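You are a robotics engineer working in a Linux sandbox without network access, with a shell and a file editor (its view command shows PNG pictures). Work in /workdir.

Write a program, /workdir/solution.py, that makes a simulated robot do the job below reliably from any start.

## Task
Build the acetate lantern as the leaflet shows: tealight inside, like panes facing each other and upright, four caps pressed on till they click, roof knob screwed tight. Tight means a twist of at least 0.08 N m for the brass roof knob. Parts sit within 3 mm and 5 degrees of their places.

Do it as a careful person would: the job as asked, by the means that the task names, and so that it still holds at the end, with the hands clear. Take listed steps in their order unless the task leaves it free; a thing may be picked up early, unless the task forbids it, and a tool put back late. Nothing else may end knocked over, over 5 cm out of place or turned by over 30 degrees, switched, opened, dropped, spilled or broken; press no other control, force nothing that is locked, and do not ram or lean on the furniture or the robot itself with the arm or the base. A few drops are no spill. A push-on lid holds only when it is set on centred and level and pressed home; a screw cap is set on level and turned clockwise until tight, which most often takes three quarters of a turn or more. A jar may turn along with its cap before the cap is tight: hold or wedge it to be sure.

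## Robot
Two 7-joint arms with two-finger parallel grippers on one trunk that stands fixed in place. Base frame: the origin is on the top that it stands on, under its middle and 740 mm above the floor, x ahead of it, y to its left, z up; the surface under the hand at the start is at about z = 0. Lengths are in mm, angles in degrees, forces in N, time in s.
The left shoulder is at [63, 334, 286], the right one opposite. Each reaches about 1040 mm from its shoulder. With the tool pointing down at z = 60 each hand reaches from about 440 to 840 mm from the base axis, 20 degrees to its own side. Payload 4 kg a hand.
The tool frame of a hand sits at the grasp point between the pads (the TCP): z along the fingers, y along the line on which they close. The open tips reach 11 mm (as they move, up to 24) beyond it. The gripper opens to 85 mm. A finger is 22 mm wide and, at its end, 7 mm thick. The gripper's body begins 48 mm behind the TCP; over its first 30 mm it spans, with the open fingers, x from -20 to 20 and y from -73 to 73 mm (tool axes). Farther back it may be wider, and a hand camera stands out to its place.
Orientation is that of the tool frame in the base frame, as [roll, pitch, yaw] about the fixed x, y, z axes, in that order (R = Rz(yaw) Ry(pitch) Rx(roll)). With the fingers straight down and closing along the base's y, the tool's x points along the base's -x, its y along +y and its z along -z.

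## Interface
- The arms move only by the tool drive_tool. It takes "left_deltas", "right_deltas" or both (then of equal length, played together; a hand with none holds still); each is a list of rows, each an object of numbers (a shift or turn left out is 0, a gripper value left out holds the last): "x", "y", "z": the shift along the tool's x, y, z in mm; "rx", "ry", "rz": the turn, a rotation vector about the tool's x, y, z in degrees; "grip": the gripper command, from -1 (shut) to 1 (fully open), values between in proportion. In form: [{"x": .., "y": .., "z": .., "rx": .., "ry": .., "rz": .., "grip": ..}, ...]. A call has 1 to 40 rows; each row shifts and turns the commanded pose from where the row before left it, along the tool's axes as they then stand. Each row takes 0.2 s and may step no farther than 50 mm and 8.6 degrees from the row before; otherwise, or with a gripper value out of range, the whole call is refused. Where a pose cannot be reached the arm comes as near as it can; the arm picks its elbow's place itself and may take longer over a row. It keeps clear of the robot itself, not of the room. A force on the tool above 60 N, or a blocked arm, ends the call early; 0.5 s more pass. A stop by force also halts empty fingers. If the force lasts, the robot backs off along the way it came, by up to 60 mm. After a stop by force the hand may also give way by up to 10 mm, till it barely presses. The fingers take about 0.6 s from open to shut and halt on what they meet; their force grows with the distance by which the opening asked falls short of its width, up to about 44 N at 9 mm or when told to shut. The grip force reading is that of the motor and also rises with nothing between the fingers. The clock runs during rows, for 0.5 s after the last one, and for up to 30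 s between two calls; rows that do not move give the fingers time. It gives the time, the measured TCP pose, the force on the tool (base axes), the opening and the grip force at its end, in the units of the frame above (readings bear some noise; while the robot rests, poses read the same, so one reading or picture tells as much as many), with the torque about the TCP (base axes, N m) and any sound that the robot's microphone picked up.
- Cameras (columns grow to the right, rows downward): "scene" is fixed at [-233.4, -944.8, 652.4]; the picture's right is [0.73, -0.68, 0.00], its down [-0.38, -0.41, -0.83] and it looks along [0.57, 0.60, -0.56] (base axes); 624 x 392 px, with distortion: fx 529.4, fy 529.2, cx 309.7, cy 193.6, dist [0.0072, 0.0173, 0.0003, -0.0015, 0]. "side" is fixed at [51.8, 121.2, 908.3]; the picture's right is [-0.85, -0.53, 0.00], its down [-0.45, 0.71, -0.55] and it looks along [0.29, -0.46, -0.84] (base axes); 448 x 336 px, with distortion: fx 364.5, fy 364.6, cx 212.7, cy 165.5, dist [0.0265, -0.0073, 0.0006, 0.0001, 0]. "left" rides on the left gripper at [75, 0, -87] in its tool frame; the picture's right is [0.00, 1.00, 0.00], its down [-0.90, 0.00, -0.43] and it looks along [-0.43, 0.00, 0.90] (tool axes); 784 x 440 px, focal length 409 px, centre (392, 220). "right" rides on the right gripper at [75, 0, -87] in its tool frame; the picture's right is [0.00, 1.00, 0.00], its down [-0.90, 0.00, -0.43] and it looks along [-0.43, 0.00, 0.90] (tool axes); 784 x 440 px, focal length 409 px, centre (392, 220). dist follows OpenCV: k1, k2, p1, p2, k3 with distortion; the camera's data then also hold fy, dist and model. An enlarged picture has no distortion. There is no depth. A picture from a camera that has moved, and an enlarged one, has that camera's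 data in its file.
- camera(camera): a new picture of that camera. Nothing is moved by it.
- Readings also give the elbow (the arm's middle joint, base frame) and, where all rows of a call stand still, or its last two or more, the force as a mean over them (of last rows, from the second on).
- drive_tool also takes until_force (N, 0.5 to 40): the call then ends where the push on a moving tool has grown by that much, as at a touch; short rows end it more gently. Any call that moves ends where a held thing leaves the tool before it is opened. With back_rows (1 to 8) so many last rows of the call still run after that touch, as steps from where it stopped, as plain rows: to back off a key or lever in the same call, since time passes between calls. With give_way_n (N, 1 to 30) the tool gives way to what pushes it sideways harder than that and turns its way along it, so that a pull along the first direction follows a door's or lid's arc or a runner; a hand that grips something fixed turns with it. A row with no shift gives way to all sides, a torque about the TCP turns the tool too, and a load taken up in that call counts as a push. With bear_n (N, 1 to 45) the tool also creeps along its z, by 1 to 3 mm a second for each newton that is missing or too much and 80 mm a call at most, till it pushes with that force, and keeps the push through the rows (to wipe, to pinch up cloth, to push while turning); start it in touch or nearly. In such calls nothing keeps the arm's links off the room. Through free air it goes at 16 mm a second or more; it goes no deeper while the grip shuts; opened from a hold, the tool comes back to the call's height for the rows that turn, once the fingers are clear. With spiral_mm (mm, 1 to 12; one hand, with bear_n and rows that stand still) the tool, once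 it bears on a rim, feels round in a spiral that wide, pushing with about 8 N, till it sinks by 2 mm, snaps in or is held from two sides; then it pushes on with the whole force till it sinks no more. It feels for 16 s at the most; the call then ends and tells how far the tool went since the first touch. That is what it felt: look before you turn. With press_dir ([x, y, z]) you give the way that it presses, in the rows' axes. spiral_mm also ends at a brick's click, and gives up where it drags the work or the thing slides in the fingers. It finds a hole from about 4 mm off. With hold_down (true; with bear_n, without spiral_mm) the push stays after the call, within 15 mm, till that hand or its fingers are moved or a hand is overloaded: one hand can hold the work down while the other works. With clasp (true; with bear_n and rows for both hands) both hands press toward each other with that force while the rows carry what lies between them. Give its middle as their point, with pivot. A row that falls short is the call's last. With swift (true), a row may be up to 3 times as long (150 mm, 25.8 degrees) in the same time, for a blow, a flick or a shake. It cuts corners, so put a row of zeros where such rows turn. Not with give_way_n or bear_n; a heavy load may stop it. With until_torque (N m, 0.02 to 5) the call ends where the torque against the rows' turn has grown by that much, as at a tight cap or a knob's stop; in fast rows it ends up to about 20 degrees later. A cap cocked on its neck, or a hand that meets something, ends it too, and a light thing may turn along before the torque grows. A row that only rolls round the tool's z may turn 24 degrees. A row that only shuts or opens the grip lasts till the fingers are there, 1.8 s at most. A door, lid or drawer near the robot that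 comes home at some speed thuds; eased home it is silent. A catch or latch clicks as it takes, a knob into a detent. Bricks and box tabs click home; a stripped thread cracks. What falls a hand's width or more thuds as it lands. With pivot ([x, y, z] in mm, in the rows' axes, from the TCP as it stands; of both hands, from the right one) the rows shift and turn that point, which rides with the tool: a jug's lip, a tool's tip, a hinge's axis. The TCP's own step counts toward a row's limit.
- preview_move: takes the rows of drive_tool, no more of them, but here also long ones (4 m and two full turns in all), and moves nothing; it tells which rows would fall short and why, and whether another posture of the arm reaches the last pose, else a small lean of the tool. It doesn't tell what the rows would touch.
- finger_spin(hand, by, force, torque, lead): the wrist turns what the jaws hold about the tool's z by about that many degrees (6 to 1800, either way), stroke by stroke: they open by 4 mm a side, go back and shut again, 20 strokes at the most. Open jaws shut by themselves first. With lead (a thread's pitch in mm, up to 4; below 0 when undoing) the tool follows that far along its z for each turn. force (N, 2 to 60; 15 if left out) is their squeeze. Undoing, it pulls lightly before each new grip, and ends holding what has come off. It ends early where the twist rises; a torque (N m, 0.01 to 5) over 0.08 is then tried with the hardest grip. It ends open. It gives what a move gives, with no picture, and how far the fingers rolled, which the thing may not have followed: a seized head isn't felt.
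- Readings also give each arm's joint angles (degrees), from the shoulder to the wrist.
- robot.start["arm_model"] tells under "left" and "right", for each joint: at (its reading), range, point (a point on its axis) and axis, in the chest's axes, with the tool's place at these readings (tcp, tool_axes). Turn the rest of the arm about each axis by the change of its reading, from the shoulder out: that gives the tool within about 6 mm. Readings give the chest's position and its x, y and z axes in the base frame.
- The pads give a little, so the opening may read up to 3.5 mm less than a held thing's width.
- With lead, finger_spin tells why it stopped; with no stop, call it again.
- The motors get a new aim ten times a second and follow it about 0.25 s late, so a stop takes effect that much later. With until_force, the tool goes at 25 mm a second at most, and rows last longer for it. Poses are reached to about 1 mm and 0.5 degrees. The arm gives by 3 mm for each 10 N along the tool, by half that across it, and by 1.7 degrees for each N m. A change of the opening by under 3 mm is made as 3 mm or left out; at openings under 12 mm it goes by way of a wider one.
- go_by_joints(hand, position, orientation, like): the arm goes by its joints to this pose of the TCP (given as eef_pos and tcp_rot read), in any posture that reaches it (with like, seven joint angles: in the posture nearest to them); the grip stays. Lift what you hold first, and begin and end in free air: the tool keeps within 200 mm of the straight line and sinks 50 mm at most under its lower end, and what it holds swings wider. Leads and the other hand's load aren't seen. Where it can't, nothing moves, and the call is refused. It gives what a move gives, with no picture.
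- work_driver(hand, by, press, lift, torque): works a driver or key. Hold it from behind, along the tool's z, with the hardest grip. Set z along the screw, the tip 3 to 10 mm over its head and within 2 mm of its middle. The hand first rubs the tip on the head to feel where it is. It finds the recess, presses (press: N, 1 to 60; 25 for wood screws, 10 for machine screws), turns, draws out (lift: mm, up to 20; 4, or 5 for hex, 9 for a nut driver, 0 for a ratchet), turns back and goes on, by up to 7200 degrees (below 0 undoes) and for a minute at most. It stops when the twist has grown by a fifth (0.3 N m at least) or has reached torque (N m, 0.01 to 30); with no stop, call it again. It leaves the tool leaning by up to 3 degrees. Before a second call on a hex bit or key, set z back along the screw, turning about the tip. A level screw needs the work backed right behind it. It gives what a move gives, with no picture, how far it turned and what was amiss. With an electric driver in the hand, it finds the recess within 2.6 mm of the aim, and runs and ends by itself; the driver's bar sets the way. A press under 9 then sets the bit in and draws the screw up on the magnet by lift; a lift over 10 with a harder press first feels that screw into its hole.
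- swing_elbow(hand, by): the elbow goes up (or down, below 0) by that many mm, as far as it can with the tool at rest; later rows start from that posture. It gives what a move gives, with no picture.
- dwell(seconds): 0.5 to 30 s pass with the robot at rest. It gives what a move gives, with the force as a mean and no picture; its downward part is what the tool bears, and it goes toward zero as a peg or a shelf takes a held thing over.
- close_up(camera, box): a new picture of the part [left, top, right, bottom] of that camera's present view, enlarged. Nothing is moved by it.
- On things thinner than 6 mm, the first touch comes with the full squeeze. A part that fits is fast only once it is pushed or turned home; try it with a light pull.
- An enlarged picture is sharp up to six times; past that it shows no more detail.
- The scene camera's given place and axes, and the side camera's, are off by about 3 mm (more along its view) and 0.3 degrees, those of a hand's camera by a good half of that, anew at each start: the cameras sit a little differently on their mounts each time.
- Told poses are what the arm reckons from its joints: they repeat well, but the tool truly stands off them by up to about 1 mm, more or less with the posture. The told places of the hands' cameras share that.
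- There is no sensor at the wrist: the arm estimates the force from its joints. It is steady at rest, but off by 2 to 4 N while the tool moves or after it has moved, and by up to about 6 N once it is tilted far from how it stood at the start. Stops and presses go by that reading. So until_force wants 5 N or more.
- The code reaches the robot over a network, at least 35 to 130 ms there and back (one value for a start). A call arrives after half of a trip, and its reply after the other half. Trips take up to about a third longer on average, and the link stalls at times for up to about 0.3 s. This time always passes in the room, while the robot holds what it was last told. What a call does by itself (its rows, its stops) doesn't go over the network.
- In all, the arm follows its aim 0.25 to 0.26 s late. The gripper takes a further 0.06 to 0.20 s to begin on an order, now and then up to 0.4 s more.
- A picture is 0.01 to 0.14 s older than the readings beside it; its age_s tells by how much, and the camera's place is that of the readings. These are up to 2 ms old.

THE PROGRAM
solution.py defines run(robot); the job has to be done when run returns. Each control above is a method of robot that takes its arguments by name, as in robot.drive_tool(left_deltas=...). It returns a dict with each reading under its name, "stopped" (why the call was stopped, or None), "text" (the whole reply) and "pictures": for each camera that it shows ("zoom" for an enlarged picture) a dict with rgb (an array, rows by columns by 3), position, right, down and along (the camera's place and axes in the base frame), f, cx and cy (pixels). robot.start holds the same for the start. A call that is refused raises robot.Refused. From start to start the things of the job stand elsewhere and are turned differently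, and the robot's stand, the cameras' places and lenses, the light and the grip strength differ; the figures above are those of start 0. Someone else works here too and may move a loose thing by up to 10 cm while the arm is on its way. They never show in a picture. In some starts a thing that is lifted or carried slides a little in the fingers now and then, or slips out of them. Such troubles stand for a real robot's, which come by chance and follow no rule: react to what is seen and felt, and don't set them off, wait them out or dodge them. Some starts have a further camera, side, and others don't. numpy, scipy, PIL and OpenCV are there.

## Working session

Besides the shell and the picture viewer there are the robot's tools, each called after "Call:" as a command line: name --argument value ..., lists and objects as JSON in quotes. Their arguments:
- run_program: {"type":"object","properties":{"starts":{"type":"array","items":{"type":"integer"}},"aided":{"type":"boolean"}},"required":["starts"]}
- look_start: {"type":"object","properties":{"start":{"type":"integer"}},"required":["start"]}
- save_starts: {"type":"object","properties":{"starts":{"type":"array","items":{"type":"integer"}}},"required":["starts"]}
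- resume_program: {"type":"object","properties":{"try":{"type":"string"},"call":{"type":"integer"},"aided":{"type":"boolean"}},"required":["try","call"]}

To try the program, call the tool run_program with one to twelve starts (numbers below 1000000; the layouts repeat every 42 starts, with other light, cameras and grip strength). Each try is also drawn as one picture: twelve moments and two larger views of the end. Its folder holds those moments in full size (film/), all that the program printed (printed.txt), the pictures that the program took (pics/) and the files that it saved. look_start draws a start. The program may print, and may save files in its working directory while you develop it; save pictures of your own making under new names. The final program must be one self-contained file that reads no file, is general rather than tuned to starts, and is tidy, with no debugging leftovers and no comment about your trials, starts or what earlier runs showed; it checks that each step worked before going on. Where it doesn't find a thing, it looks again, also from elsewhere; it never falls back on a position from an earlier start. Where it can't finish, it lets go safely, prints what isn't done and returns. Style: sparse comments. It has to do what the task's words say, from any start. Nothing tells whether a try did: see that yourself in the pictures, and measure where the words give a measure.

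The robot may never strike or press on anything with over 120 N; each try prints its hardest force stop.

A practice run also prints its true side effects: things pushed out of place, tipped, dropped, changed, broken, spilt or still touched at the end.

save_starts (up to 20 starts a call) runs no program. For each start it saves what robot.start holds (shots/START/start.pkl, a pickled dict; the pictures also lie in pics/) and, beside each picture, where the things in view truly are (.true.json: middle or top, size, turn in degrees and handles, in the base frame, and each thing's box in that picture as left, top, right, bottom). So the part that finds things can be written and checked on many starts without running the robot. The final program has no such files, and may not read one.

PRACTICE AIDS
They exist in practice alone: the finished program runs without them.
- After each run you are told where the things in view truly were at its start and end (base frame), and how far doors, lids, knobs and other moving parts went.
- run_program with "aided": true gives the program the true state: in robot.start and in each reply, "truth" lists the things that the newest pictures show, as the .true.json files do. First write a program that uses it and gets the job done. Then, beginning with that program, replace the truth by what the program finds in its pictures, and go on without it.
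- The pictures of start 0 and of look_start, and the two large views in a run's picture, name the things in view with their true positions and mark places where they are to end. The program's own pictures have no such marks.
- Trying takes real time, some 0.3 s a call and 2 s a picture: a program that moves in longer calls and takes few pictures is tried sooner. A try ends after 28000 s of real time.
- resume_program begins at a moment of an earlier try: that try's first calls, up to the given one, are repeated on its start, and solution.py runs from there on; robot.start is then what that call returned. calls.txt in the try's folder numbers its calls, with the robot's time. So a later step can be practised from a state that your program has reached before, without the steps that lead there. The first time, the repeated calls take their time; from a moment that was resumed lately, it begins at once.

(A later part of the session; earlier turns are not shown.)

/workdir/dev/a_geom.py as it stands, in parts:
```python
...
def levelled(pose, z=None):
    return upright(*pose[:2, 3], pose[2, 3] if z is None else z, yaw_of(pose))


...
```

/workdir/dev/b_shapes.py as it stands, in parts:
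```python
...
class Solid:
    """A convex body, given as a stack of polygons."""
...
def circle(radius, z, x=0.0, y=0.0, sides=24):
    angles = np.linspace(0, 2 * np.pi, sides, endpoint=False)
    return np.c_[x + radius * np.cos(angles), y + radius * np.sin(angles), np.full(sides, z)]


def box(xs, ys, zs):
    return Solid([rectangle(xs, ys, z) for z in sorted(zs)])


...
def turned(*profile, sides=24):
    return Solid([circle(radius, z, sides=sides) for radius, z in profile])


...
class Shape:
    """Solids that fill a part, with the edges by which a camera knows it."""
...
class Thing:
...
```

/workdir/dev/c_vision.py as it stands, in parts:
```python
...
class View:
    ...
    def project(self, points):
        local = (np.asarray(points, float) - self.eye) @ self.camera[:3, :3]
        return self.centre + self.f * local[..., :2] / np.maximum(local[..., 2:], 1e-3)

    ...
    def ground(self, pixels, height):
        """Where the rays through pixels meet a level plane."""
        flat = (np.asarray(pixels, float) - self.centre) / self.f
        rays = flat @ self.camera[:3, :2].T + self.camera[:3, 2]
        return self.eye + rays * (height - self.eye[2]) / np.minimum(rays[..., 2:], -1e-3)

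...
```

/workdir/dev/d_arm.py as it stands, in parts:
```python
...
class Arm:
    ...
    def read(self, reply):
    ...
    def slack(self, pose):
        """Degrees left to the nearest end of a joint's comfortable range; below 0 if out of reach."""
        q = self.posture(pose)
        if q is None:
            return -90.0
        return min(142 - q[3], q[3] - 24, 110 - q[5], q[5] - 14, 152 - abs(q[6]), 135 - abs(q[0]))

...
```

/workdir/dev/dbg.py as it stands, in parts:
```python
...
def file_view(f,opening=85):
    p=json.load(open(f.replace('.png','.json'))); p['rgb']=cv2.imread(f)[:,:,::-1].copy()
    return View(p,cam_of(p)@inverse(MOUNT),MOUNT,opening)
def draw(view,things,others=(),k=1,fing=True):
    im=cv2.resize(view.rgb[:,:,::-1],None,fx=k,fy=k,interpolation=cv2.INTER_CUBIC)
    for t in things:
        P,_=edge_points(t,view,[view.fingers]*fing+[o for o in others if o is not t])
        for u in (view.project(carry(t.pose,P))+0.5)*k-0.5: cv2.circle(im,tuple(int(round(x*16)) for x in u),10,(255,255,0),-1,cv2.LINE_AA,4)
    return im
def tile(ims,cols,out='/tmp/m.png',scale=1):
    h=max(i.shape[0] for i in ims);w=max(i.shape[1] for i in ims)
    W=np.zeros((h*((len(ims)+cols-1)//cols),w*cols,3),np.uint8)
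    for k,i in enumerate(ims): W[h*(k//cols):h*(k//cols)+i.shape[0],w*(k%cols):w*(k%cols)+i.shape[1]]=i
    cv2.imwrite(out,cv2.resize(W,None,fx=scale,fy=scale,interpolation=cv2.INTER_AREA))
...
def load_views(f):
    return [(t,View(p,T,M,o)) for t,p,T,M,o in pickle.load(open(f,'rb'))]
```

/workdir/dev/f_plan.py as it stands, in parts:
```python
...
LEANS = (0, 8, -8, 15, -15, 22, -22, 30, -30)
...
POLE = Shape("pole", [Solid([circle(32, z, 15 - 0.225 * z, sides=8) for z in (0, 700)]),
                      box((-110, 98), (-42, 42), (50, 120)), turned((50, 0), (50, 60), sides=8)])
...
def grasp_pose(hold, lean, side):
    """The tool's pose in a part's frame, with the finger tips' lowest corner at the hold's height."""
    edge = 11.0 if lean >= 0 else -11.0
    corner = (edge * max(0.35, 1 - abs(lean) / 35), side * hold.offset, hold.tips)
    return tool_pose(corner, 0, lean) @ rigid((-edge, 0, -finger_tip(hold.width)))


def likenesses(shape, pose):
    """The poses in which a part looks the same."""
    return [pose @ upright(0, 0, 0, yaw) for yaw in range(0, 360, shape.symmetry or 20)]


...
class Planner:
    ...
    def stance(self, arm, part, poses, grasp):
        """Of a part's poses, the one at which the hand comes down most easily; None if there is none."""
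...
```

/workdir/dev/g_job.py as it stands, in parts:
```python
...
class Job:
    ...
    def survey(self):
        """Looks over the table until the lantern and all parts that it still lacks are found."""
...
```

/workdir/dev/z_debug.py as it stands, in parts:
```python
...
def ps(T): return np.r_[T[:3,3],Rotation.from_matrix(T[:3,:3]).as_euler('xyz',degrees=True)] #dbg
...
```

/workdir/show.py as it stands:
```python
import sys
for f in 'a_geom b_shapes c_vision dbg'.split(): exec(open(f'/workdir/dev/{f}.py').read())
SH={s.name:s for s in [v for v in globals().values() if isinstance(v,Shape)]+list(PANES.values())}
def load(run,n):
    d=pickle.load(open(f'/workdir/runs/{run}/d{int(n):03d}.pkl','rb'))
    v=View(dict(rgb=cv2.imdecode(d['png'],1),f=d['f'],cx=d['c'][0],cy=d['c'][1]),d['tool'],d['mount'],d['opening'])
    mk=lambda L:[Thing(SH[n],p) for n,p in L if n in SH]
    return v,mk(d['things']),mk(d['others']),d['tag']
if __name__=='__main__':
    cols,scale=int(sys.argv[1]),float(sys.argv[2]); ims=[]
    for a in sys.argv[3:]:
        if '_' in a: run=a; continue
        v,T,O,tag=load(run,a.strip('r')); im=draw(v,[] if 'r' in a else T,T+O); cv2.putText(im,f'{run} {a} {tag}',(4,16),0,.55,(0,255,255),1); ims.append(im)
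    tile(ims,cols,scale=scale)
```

Call:
run_program --starts '[15,16,1,2]'

```text
start 15: the program crashed; ended at 530 s after 308 calls; force stops 0; side effects: none; picture: runs/023_start15/film.png
truly, at the start (base frame, mm): lantern base middle [321.0, -7.0, 17.0], turned -88.0 degrees; lantern post middle [154.0, 137.0, 72.0], turned -101.0 degrees; lantern post middle [199.0, 128.0, 72.0], turned -101.0 degrees; lantern post middle [245.0, 119.0, 72.0], turned -101.0 degrees; lantern post middle [290.0, 111.0, 72.0], turned -101.0 degrees; battery tealight middle [132.0, -30.0, 18.0], turned 155.0 degrees; green lantern pane middle [412.0, -162.0, 55.0], turned -78.0 degrees; green lantern pane middle [318.0, -182.0, 55.0], turned -78.0 degrees; red lantern pane middle [365.0, -172.0, 55.0], turned -78.0 degrees; red lantern pane middle [459.0, -152.0, 55.0], turned -78.0 degrees; lantern top frame middle [470.0, -15.0, 5.0], turned -90.0 degrees; copper lantern roof middle [481.0, 327.0, 31.0], turned -86.0 degrees; gold post cap middle [178.0, -98.0, 9.0], turned 39.0 degrees; gold post cap middle [165.0, -321.0, 9.0], turned 115.0 degrees; gold post cap middle [244.0, -355.0, 9.0], turned -11.0 degrees; gold post cap middle [189.0, -195.0, 9.0], turned 86.0 degrees
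truly, at the end (base frame, mm): lantern base middle [321.0, -7.0, 17.0], turned -88.0 degrees; lantern post middle [275.0, -56.0, 80.0], turned 2.0 degrees; lantern post middle [272.0, 40.0, 80.0], turned -88.0 degrees; lantern post middle [370.0, -53.0, 80.0], turned -88.0 degrees; lantern post middle [368.0, 43.0, 80.0], turned -89.0 degrees; battery tealight middle [321.0, -7.0, 44.0], turned 77.0 degrees; green lantern pane middle [319.0, 41.0, 76.0], turned -179.0 degrees; green lantern pane middle [322.0, -55.0, 76.0], turned 1.0 degrees; red lantern pane middle [273.0, -7.0, 76.0], turned -88.0 degrees; red lantern pane middle [368.0, -6.0, 76.0], turned -88.0 degrees; lantern top frame middle [321.0, -7.0, 133.0], turned -179.0 degrees; copper lantern roof middle [481.0, 327.0, 31.0], turned -86.0 degrees; gold post cap middle [178.0, -98.0, 9.0], turned 39.0 degrees; gold post cap middle [165.0, -321.0, 9.0], turned 115.0 degrees; gold post cap middle [244.0, -355.0, 9.0], turned -11.0 degrees; gold post cap middle [189.0, -195.0, 9.0], turned 86.0 degrees
Trying again: the green pane is not where it was.
Traceback (most recent call last):
  File "solution.py", line 1325, in run
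    Job(robot).build()
    ~~~~~~~~~~~~~~~~^^
  File "solution.py", line 1314, in build
    self.advance(self.open_seats()[0])
    ~~~~~~~~~~~~^^^^^^^^^^^^^^^^^^^^^^
  File "solution.py", line 1283, in advance
    self.take(plan)
    ~~~~~~~~~^^^^^^
  File "solution.py", line 1145, in take
    colour = agreement(part, [view], self.things())
  File "solution.py", line 504, in agreement
    colour, body = colours_of(view)[thing.shape.colour], silhouette(view, [thing])
                   ~~~~~~~~~~^^^^^^
  File "solution.py", line 479, in colours_of
    backing = cv2.medianBlur(np.clip(light * 100 + 150, 0, 255).astype(np.uint8), int(view.f / 10) * 2 + 1) / 100 - 1.5
              ~~~~~~~~~~~~~~^^^^^^^^^^^^^^^^^^^^^^^^^^^^^^^^^^^^^^^^^^^^^^^^^^^^^^^^^^^^^^^^^^^^^^^^^^^^^^^
cv2.error: OpenCV(4.12.0) /io/opencv/modules/imgproc/src/median_blur.simd.hpp:242: error: (-215:Assertion failed) k < 16 in function 'medianBlur_8u_O1'

start 16: the program crashed; ended at 534 s after 303 calls; force stops 0; side effects: none; picture: runs/023_start16/film.png
truly, at the start (base frame, mm): lantern base middle [296.0, -8.0, 17.0], turned -81.0 degrees; lantern post middle [262.0, 154.0, 72.0], turned -101.0 degrees; lantern post middle [307.0, 146.0, 72.0], turned -101.0 degrees; lantern post middle [352.0, 137.0, 72.0], turned -101.0 degrees; lantern post middle [398.0, 129.0, 72.0], turned -101.0 degrees; battery tealight middle [130.0, -25.0, 18.0], turned 163.0 degrees; green lantern pane middle [384.0, -162.0, 55.0], turned -82.0 degrees; green lantern pane middle [289.0, -176.0, 55.0], turned -82.0 degrees; red lantern pane middle [337.0, -169.0, 55.0], turned -82.0 degrees; red lantern pane middle [432.0, -156.0, 55.0], turned -82.0 degrees; lantern top frame middle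 [460.0, 5.0, 5.0], turned -87.0 degrees; copper lantern roof middle [144.0, 104.0, 31.0], turned -23.0 degrees; gold post cap middle [177.0, -261.0, 9.0], turned -16.0 degrees; gold post cap middle [374.0, -275.0, 9.0], turned -115.0 degrees; gold post cap middle [185.0, -124.0, 9.0], turned 139.0 degrees; gold post cap middle [80.0, -145.0, 9.0], turned 75.0 degrees
truly, at the end (base frame, mm): lantern base middle [296.0, -8.0, 17.0], turned -81.0 degrees; lantern post middle [241.0, 32.0, 80.0], turned 9.0 degrees; lantern post middle [336.0, 47.0, 80.0], turned 9.0 degrees; lantern post middle [350.0, -48.0, 80.0], turned -173.0 degrees; lantern post middle [255.0, -63.0, 80.0], turned -171.0 degrees; battery tealight middle [296.0, -8.0, 44.0], turned 172.0 degrees; green lantern pane middle [288.0, 39.0, 76.0], turned -171.0 degrees; green lantern pane middle [303.0, -55.0, 76.0], turned 9.0 degrees; red lantern pane middle [248.0, -15.0, 76.0], turned -81.0 degrees; red lantern pane middle [344.0, -1.0, 76.0], turned -81.0 degrees; lantern top frame middle [295.0, -9.0, 139.0], turned -171.0 degrees; copper lantern roof middle [144.0, 104.0, 31.0], turned -23.0 degrees; gold post cap middle [177.0, -261.0, 9.0], turned -16.0 degrees; gold post cap middle [374.0, -275.0, 9.0], turned -115.0 degrees; gold post cap middle [185.0, -124.0, 9.0], turned 139.0 degrees; gold post cap middle [80.0, -145.0, 9.0], turned 75.0 degrees
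Trying again: the red pane is not where it was.
Traceback (most recent call last):
  File "solution.py", line 1325, in run
    Job(robot).build()
    ~~~~~~~~~~~~~~~~^^
  File "solution.py", line 1314, in build
    self.advance(self.open_seats()[0])
    ~~~~~~~~~~~~^^^^^^^^^^^^^^^^^^^^^^
  File "solution.py", line 1283, in advance
    self.take(plan)
    ~~~~~~~~~^^^^^^
  File "solution.py", line 1145, in take
    colour = agreement(part, [view], self.things())
  File "solution.py", line 504, in agreement
    colour, body = colours_of(view)[thing.shape.colour], silhouette(view, [thing])
                   ~~~~~~~~~~^^^^^^
  File "solution.py", line 479, in colours_of
    backing = cv2.medianBlur(np.clip(light * 100 + 150, 0, 255).astype(np.uint8), int(view.f / 10) * 2 + 1) / 100 - 1.5
              ~~~~~~~~~~~~~~^^^^^^^^^^^^^^^^^^^^^^^^^^^^^^^^^^^^^^^^^^^^^^^^^^^^^^^^^^^^^^^^^^^^^^^^^^^^^^^
cv2.error: OpenCV(4.12.0) /io/opencv/modules/imgproc/src/median_blur.simd.hpp:242: error: (-215:Assertion failed) k < 16 in function 'medianBlur_8u_O1'

start 1: the program crashed; ended at 487 s after 295 calls; force stops 0; side effects: none; picture: runs/023_start1/film.png
truly, at the start (base frame, mm): lantern base middle [274.0, 7.0, 17.0], turned -85.0 degrees; lantern post middle [173.0, 156.0, 72.0], turned -80.0 degrees; lantern post middle [219.0, 164.0, 72.0], turned -80.0 degrees; lantern post middle [264.0, 172.0, 72.0], turned -80.0 degrees; lantern post middle [309.0, 180.0, 72.0], turned -80.0 degrees; battery tealight middle [471.0, 306.0, 18.0], turned 13.0 degrees; green lantern pane middle [353.0, -215.0, 55.0], turned -67.0 degrees; green lantern pane middle [264.0, -252.0, 55.0], turned -67.0 degrees; red lantern pane middle [309.0, -233.0, 55.0], turned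 -67.0 degrees; red lantern pane middle [397.0, -197.0, 55.0], turned -67.0 degrees; lantern top frame middle [443.0, -2.0, 5.0], turned -89.0 degrees; copper lantern roof middle [443.0, 200.0, 31.0], turned 118.0 degrees; gold post cap middle [506.0, -191.0, 9.0], turned 129.0 degrees; gold post cap middle [405.0, -367.0, 9.0], turned -121.0 degrees; gold post cap middle [322.0, -391.0, 9.0], turned -39.0 degrees; gold post cap middle [292.0, -107.0, 9.0], turned 132.0 degrees
truly, at the end (base frame, mm): lantern base middle [274.0, 7.0, 17.0], turned -85.0 degrees; lantern post middle [326.0, -37.0, 80.0], turned -85.0 degrees; lantern post middle [317.0, 59.0, 80.0], turned -84.0 degrees; lantern post middle [231.0, -45.0, 80.0], turned 5.0 degrees; lantern post middle [222.0, 50.0, 80.0], turned -84.0 degrees; battery tealight middle [275.0, 6.0, 44.0], turned -82.0 degrees; green lantern pane middle [270.0, 54.0, 76.0], turned 5.0 degrees; green lantern pane middle [279.0, -41.0, 76.0], turned 6.0 degrees; red lantern pane middle [322.0, 12.0, 76.0], turned -84.0 degrees; red lantern pane middle [226.0, 2.0, 76.0], turned -84.0 degrees; lantern top frame middle [275.0, 7.0, 133.0], turned -84.0 degrees; copper lantern roof middle [443.0, 200.0, 31.0], turned 118.0 degrees; gold post cap middle [506.0, -191.0, 9.0], turned 129.0 degrees; gold post cap middle [405.0, -367.0, 9.0], turned -121.0 degrees; gold post cap middle [326.0, -37.0, 147.0], turned 84.0 degrees; gold post cap middle [292.0, -107.0, 9.0], turned 132.0 degrees
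Traceback (most recent call last):
  File "solution.py", line 1325, in run
    Job(robot).build()
    ~~~~~~~~~~~~~~~~^^
  File "solution.py", line 1314, in build
    self.advance(self.open_seats()[0])
    ~~~~~~~~~~~~^^^^^^^^^^^^^^^^^^^^^^
  File "solution.py", line 1283, in advance
    self.take(plan)
    ~~~~~~~~~^^^^^^
  File "solution.py", line 1145, in take
    colour = agreement(part, [view], self.things())
  File "solution.py", line 504, in agreement
    colour, body = colours_of(view)[thing.shape.colour], silhouette(view, [thing])
                   ~~~~~~~~~~^^^^^^
  File "solution.py", line 479, in colours_of
    backing = cv2.medianBlur(np.clip(light * 100 + 150, 0, 255).astype(np.uint8), int(view.f / 10) * 2 + 1) / 100 - 1.5
              ~~~~~~~~~~~~~~^^^^^^^^^^^^^^^^^^^^^^^^^^^^^^^^^^^^^^^^^^^^^^^^^^^^^^^^^^^^^^^^^^^^^^^^^^^^^^^
cv2.error: OpenCV(4.12.0) /io/opencv/modules/imgproc/src/median_blur.simd.hpp:242: error: (-215:Assertion failed) k < 16 in function 'medianBlur_8u_O1'

start 2: the program ran to its end; ended at 257 s after 130 calls; force stops 0; side effects: none; picture: runs/023_start2/film.png
truly, at the start (base frame, mm): lantern base middle [222.0, 88.0, 17.0], turned -60.0 degrees; lantern post middle [328.0, 234.0, 72.0], turned -90.0 degrees; lantern post middle [374.0, 233.0, 72.0], turned -90.0 degrees; lantern post middle [420.0, 233.0, 72.0], turned -90.0 degrees; lantern post middle [466.0, 233.0, 72.0], turned -90.0 degrees; battery tealight middle [201.0, 383.0, 18.0], turned 110.0 degrees; green lantern pane middle [440.0, -74.0, 55.0], turned -89.0 degrees; green lantern pane middle [344.0, -76.0, 55.0], turned -89.0 degrees; red lantern pane middle [392.0, -75.0, 55.0], turned -89.0 degrees; red lantern pane middle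 [488.0, -73.0, 55.0], turned -89.0 degrees; lantern top frame middle [461.0, 107.0, 5.0], turned -92.0 degrees; copper lantern roof middle [335.0, 380.0, 31.0], turned -118.0 degrees; gold post cap middle [274.0, -117.0, 9.0], turned 145.0 degrees; gold post cap middle [188.0, -170.0, 9.0], turned 112.0 degrees; gold post cap middle [80.0, -63.0, 9.0], turned -93.0 degrees; gold post cap middle [358.0, 30.0, 9.0], turned 144.0 degrees
truly, at the end (base frame, mm): lantern base middle [222.0, 88.0, 17.0], turned -60.0 degrees; lantern post middle [328.0, 234.0, 72.0], turned -90.0 degrees; lantern post middle [374.0, 233.0, 72.0], turned -90.0 degrees; lantern post middle [420.0, 233.0, 72.0], turned -90.0 degrees; lantern post middle [466.0, 233.0, 72.0], turned -90.0 degrees; battery tealight middle [200.0, 229.0, 13.0], turned 133.0 degrees; green lantern pane middle [440.0, -74.0, 55.0], turned -89.0 degrees; green lantern pane middle [344.0, -76.0, 55.0], turned -89.0 degrees; red lantern pane middle [392.0, -75.0, 55.0], turned -89.0 degrees; red lantern pane middle [488.0, -73.0, 55.0], turned -89.0 degrees; lantern top frame middle [461.0, 107.0, 5.0], turned -92.0 degrees; copper lantern roof middle [335.0, 380.0, 31.0], turned -118.0 degrees; gold post cap middle [274.0, -117.0, 9.0], turned 145.0 degrees; gold post cap middle [188.0, -170.0, 9.0], turned 112.0 degrees; gold post cap middle [80.0, -63.0, 9.0], turned -93.0 degrees; gold post cap middle [358.0, 30.0, 9.0], turned 144.0 degrees
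Trying again: the tealight slipped out of the right hand.
Trying again: the tealight is not where it was.
Trying again: no tealight is to be seen.
```

```bash
cd /workdir && for s in 15 16 1 2; do echo "-- $s"; grep -E "TROUBLE|SLIP|HEARD|STOP|STOCK|press|stage" runs/023_start$s/log.txt | cut -c1-130; awk '/ load /{gsub(/\[/,"");gsub(/\]/,""); n=($4=="pane"||$4=="frame")?1:0; if ($(4+n)<0.8 || $(7+n)<-2.5) print}' runs/023_start$s/log.txt | cut -c1-140; awk '/ take /{n=($4=="pane"||$4=="frame")?1:0; if ($(4+n)<0.75 || $(5+n)<0.3) print}' runs/023_start$s/log.txt | cut -c1-120;  done; grep -A12 "== \['top" runs/023_start16/log.txt | tail -9 | cut -c1-110; grep -v cand runs/023_start2/log.txt | head -9 | cut -c1-120
```

```text
-- 15
STOCK missing []
TROUBLE the green pane is not where it was
STOCK missing []
  41 take green pane 0.67 0.17 [1.15 0.84 -0.05 0.25 0.00 -0.63]
-- 16
STOCK missing []
TROUBLE the red pane is not where it was
STOCK missing []
  3 load tealight 0.87 -0.81 0.07 -2.80 -0.04 -0.52 0.00 0.71 0.87 0.87 0.42 0.19 0.22 0.23 0.25 0.25 t 93.40
  55 take red pane 0.63 0.24 [-0.65 -1.89 0.00 -0.27 0.00 0.43]
-- 1
STOCK missing []
HEARD heard: snap t 462.50
press 26 True [0.73 0.19 -1.84 -0.19 -0.16 0.21] [-0.20 2.60 1.40]
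-- 2
STOCK missing []
STOP stopped in row 2 (right hand): the held thing left the tool; the commanded pose is now the measured one
SLIP tealight [222.73 86.69 154.01] t 86.20 width 0.00
TROUBLE the tealight slipped out of the right hand
STOCK missing []
TROUBLE the tealight is not where it was
STOCK missing [('tealight', 1)]
STOCK missing [('tealight', 1)]
TROUBLE no tealight is to be seen
  3 take tealight 0.24 0.69 [-6.15 -2.32 0.01 0.00 0.00 -0.00]
  66 guide post 0.00 [-0.00 0.00 0.00 0.00 0.00 -0.00]
  67 guide post 0.00 [0.00 0.00 0.00 -0.00 0.00 0.00]
  68 guide post 0.88 [0.04 0.11 -0.00 -0.04 0.08 -0.51]
  69 guide post 0.92 [0.04 0.15 0.00 0.02 -0.13 -0.44]
  70 load top frame 0.84 [0.14 0.07 -2.26 -0.02 0.08 0.04] [0.84 0.78 0.78] t 509.20
  71 near post 0.98 [0.86 1.16 0.00 -0.00 0.00 -0.01]
sight [0.83 1.57 24.63 0.18 -0.02 0.04]
poise [-0.60 0.17 21.63 0.18 -0.02 0.04] [0.30 -1.30 0.90]
enter False [-0.17 0.31 13.83 0.18 -0.02 0.04] [0.70 -2.00 0.30]
STOCK missing []
== ['tealight'] right -15 8.20 t 41.90
  1 take tealight 0.98 0.81 [-0.88 0.16 -1.20 -0.00 0.00 -0.00]
grip 36.40 err [-0.05 -0.09 -0.75 0.07 0.00 0.10] [-0.40 -0.60 0.50] t 78.60
  2 lantern base 0.99 [-0.13 -0.98 0.33 -0.00 -0.00 0.04]
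STOP stopped in row 2 (right hand): the held thing left the tool; the commanded pose is now the measured one
SLIP tealight [222.73 86.69 154.01] t 86.20 width 0.00
TROUBLE the tealight slipped out of the right hand
   lantern [222.09 87.93 0.33 -0.00 0.00 29.69] 1.00
```

```bash
cd /workdir && grep -A14 "70 load top" runs/023_start16/log.txt | sed -n 6,12p | cut -c1-120; python3 show.py 3 0.6 023_start15 41 023_start16 55 73 023_start2 r3 023_start16 70 023_start16 3
```

```text
seat True [0.59 0.46 0.41 0.28 -0.32 0.04] [0.40 -0.40 -1.80]
  72 lantern base 0.66 [-0.17 0.69 0.63 0.00 -0.00 -0.09]
  73 check top frame 0.63 0.61 [0.70 0.30 -0.19 -0.01 0.01 0.16]
== ['cap 4'] left -8 7.30 t 518.80
```

View /tmp/m.png

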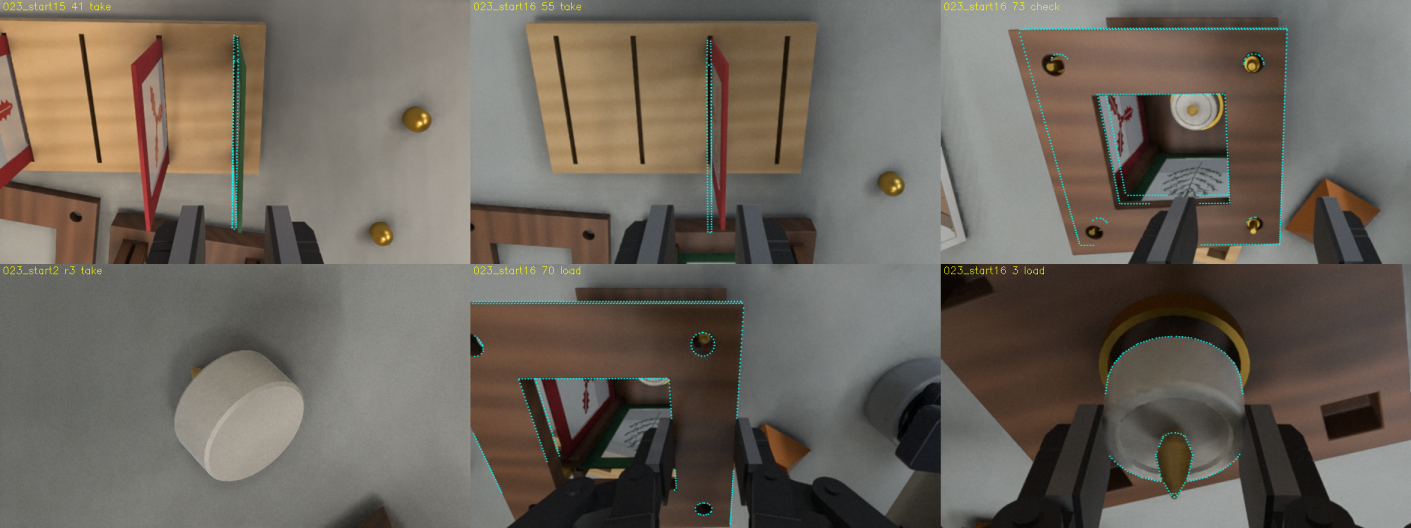

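```bash
cd /workdir; grep -E "STAGE|NONE|Error" /tmp/plan_all.txt | sed -E 's/ [lr]-?[0-9]+\/[0-9]+//g'; wc -l /tmp/plan_all.txt; python3 -c "
import pickle; s=pickle.load(open('shots/0/start.pkl','rb')); print(s['arm_model']['left']['range'])"
```

```text
0 21s cap:NONE[ 184. -334.]
3 51s post:NONE[387. 139.] green pane:NONE[ 314. -221.]
4 47s cap:NONE[123. -36.]
10 33s tealight:NONE[554. 253.]
12 34s cap:NONE[101.  13.]
23 43s cap:NONE[121. -10.] cap:NONE[78. -9.]
27 35s cap:NONE[ 553. -256.]
30 20s green pane:NONE[ 246. -530.] cap:NONE[ 550. -672.]
33 13s green pane:NONE[ 311. -623.]
34 34s roof:NONE[542. 303.]
40 /tmp/plan_all.txt
[[-175.0, 175.0], [-126.0, 126.0], [-175.0, 175.0], [2.0, 145.0], [-175.0, 175.0], [-117.0, 117.0], [-175.0, 175.0]]
```

```bash
cd /workdir && python3 - <<'E'
s=open('dev/t15.py').read()
s=s.replace("            st=P.stages","""            if os.environ.get('WHY'):
                print(n,shape.name,'base',ps(job.built['base'].pose)[[0,1,5]].round(),'parts',[ps(p.pose)[[0,1,5]].round() for p in parts],'goals',[g[:2,3].round() for g in goals])
                for arm in job.arms:
                    for nm,poses in [('src',levelled(p.pose)) for p in parts]+[('tgt',g) for g in goals]:
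                        print('  ',arm.name,nm,[l for l in (0,8,-8,15,-15,22,-22,30,-30,38,-38,45,-45,52,-52,60,-60) if P.stance(arm,parts[0],likenesses(shape,poses),grasp_pose(shape.hold,l,0))], 'slack',round(max(arm.slack(q@grasp_pose(shape.hold,l,0)) for q in likenesses(shape,poses) for l in LEANS)))
            st=P.stages""")
open('dev/t15.py','w').write(s)
E
(WHY=1 python3 dev/t15.py 3 30 33 > /tmp/a.txt &  WHY=1 python3 dev/t15.py 0 4 12 23 > /tmp/b.txt; wait); cat /tmp/a.txt /tmp/b.txt | grep -vE "^[0-9]+ [0-9]+s" | sed 's/array//g'; tail -2 /tmp/plan_all.txt
```

```text
3 post base [132.  53.  91.] parts [([387., 139., -95.])] goals [([85.,  4.])]
   left src [0, 8, -8, 15, -15, 22, -22, 30, -30, 38, -38, 45, 52, 60] slack 43
   left tgt [] slack 38
   right src [0, 8, -8, 15, -15, 22, -22, 30, -30, 38, -38, 45, -45, 52, -52, 60, -60] slack 45
   right tgt [] slack 40
3 green pane base [132.  53.  91.] parts [([ 314., -221., -101.])] goals [([84., 52.])]
   left src [0, 8, -8, 15, -15, 22, -22, 30, -30, 38, -38, 60] slack 42
   left tgt [] slack 36
   right src [0, 8, -8, 15, -15, 22, 30, 38, 60] slack 26
   right tgt [] slack 43
30 green pane base [ 253. -347.   80.] parts [([ 246., -530.,  -90.])] goals [([ 206., -339.])]
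   left src [-45, -60] slack -8
   left tgt [-8, -15, 22, -22, 30, -30] slack 37
   right src [0, 8, -8, 15, 22, 30, 38, 45, 52, 60] slack 29
   right tgt [] slack -2
30 cap base [ 253. -347.   80.] parts [([ 550., -672.,  141.])] goals [([ 197., -386.])]
   left src [] slack -90
   left tgt [15, -15, 22, -22, 30, -30, 38, -38, 45, -45, 52, -52, 60, -60] slack 38
   right src [45, 52, 60] slack 46
   right tgt [8, -8, 15, -15, 22, -22, 30, 38, 45, 52, 60] slack 15
33 green pane base [ 229. -418. -108.] parts [([ 311., -623.,  -93.])] goals [([ 183., -403.])]
   left src [] slack -90
   left tgt [22, -22, 30, -30] slack 32
   right src [0, 8, -8, 15, -15, 22, -22, 30, -30, 38, 45] slack 44
   right tgt [] slack 0
0 cap base [ 311. -371.  -95.] parts [([ 184., -334., -127.])] goals [([ 267., -319.])]
   left src [52, 60] slack 38
   left tgt [0, 8, -8, 15, -15, 22, -22, 30, -30, 38, -38, 45, -45, 52, -52, 60, -60] slack 41
   right src [52, 60] slack 5
   right tgt [0, 8, -8, 15, -15, 22, -22, 30, -30, 38, 45, 52, 60] slack 25
4 cap base [248.   4. 164.] parts [([123., -36., -39.])] goals [([307.,  37.])]
   left src [] slack 47
   left tgt [0, 8, -8, 15, -15, 22, -22, 30, -30, 38, -38, 45, -45, 52, -52, 60] slack 44
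   right src [] slack 38
   right tgt [0, 8, -8, 15, -15, 22, -22, 30, -30, 38, -38, 45, -45, 52, -52, 60, -60] slack 48
12 cap base [284.   8. -90.] parts [([ 101.,   13., -166.])] goals [([332.,  56.])]
   left src [] slack 42
   left tgt [0, 8, -8, 15, -15, 22, -22, 30, -30, 38, -38, 45, -45, 52, -52, 60] slack 44
   right src [] slack 45
   right tgt [0, 8, -8, 15, -15, 22, -22, 30, -30, 38, -38, 45, -45, 52, -52, 60, -60] slack 48
23 cap base [262.  51. -91.] parts [([121., -10.,  -7.]), ([ 78.,  -9., 153.])] goals [([311.,  98.]), ([215., 100.])]
   left src [] slack 45
   left src [] slack 46
   left tgt [0, 8, -8, 15, -15, 22, -22, 30, -30, 38, -38, 45, -45, 52, 60] slack 39
   left tgt [0, 8, -8, 15, -15, 22, -22, 30, -30, 38, -38, 45, 52, 60] slack 35
   right src [] slack 43
   right src [] slack 43
   right tgt [0, 8, -8, 15, -15, 22, -22, 30, -30, 38, -38, 45, -45, 52, -52, 60, -60] slack 47
   right tgt [0, 8, -8, 15, -15, 22, -22, 30, -30, 38, -38, 45, -45, 52, -52, 60, -60] slack 48
23 cap base [262.  51. -91.] parts [([ 78.,  -9., 153.])] goals [([215., 100.])]
   left src [] slack 46
   left tgt [0, 8, -8, 15, -15, 22, -22, 30, -30, 38, -38, 45, 52, 60] slack 35
   right src [] slack 43
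   right tgt [0, 8, -8, 15, -15, 22, -22, 30, -30, 38, -38, 45, -45, 52, -52, 60, -60] slack 48
40 31s r15/17 r8/6 r-0/4 r-0/4 r-0/4 l-0/5 l-0/4 l-8/5 l-0/4 l-0/4 l-15/8 l8/8 r15/8 l-0/8 r-0/4
41 40s l-0/7 r-0/7 r15/6 l-0/6 r-0/4 l-0/5 l-0/4 l-8/5 l-0/5 l8/4 l-15/9 r15/8 l-8/8 r8/7 r-0/5
```

```bash
cd /workdir && cat > /tmp/v4.py <<'E'
import sys
for f in 'a_geom b_shapes c_vision c2_find d_arm f_plan dbg'.split(): exec(open(f'/workdir/dev/{f}.py').read())
ims=[]
def crop(v,P,r,k):
    im=draw(v,[Thing(POLE,np.eye(4))],k=k,fing=False); u=v.project(np.array(P,float))*k
    return cv2.getRectSubPix(np.clip(im*1.4,0,255).astype(np.uint8),(r,r),tuple(u))
for n in (3,23): ims.append(crop(file_view(f'shots/{n}/pics/000_scene.png'),(50,0,90),450,3))
V=load_views('/workdir/runs/021_start16/survey.pkl'); ims.append(crop(V[5][1],(20,0,90),450,2))
tile(ims,3)
E
python3 /tmp/v4.py
```

```text
(no output)
```

View /tmp/m.png

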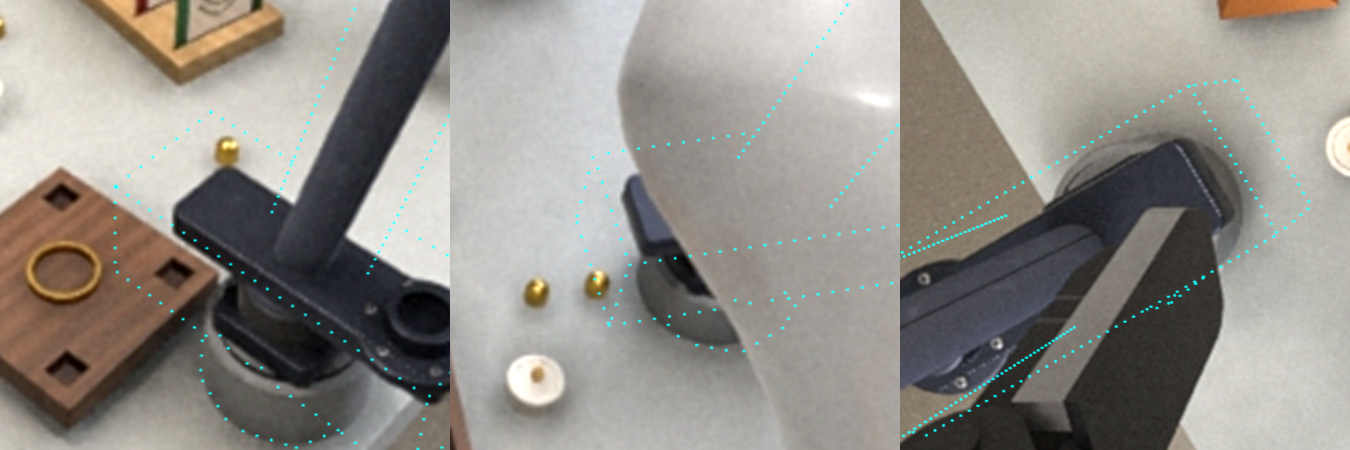

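```bash
cd /workdir && cat > /tmp/v5.py <<'E'
import sys
for f in 'a_geom b_shapes c_vision c2_find d_arm f_plan dbg'.split(): exec(open(f'/workdir/dev/{f}.py').read())
from scipy.optimize import least_squares
a=file_view('shots/3/pics/000_scene.png'); b=load_views('/workdir/runs/021_start16/survey.pkl')[5][1]
A=lambda u:a.project(np.array([50.,0,90]))+(np.array(u)-225)/3
B=lambda u:b.project(np.array([20.,0,90]))+(np.array(u)-225)/2
for ua,ub in(((172,208),(280,139)),((230,164),(328,219)),((172,208),(328,219))):
    r=least_squares(lambda P:np.r_[a.project(P)-A(ua),b.project(P)-B(ub)],[50,0,90.]); print(r.x,r.cost)
print(a.ground(A((172,228)),85), a.ground(A((300,255)),100))
POLE = Shape("pole", [Solid([circle(17, z, -0.225 * (z-100), sides=12) for z in (100, 700)]),
                      box((-130, 62), (-24, 24), (84, 100)), turned((49, 0), (49, 40), sides=16), turned((24,40),(24,84),sides=12)])
ims=[]
def crop(v,P,r,k):
    im=draw(v,[Thing(POLE,np.eye(4))],k=k,fing=False); u=v.project(np.array(P,float))*k
    return cv2.getRectSubPix(np.clip(im*1.4,0,255).astype(np.uint8),(r,r),tuple(u))
ims.append(crop(a,(0,0,150),450,2)); ims.append(crop(file_view('shots/3/pics/000_side.png'),(20,0,90),450,3)); ims.append(crop(load_views('/workdir/runs/021_start15/survey.pkl')[1][1],(-20,0,150),450,2))
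tile(ims,3,scale=.9)
E
python3 /tmp/v5.py
```

```text
[ 73.74  22.65 103.66] 1.0012734151974718
[ 73.12 -25.18 103.16] 4.044119950100076
[ 72.48 -17.19  84.93] 141.87786626094726
[73.75 18.93 85.  ] [ -0.22  -3.55 100.  ]
```

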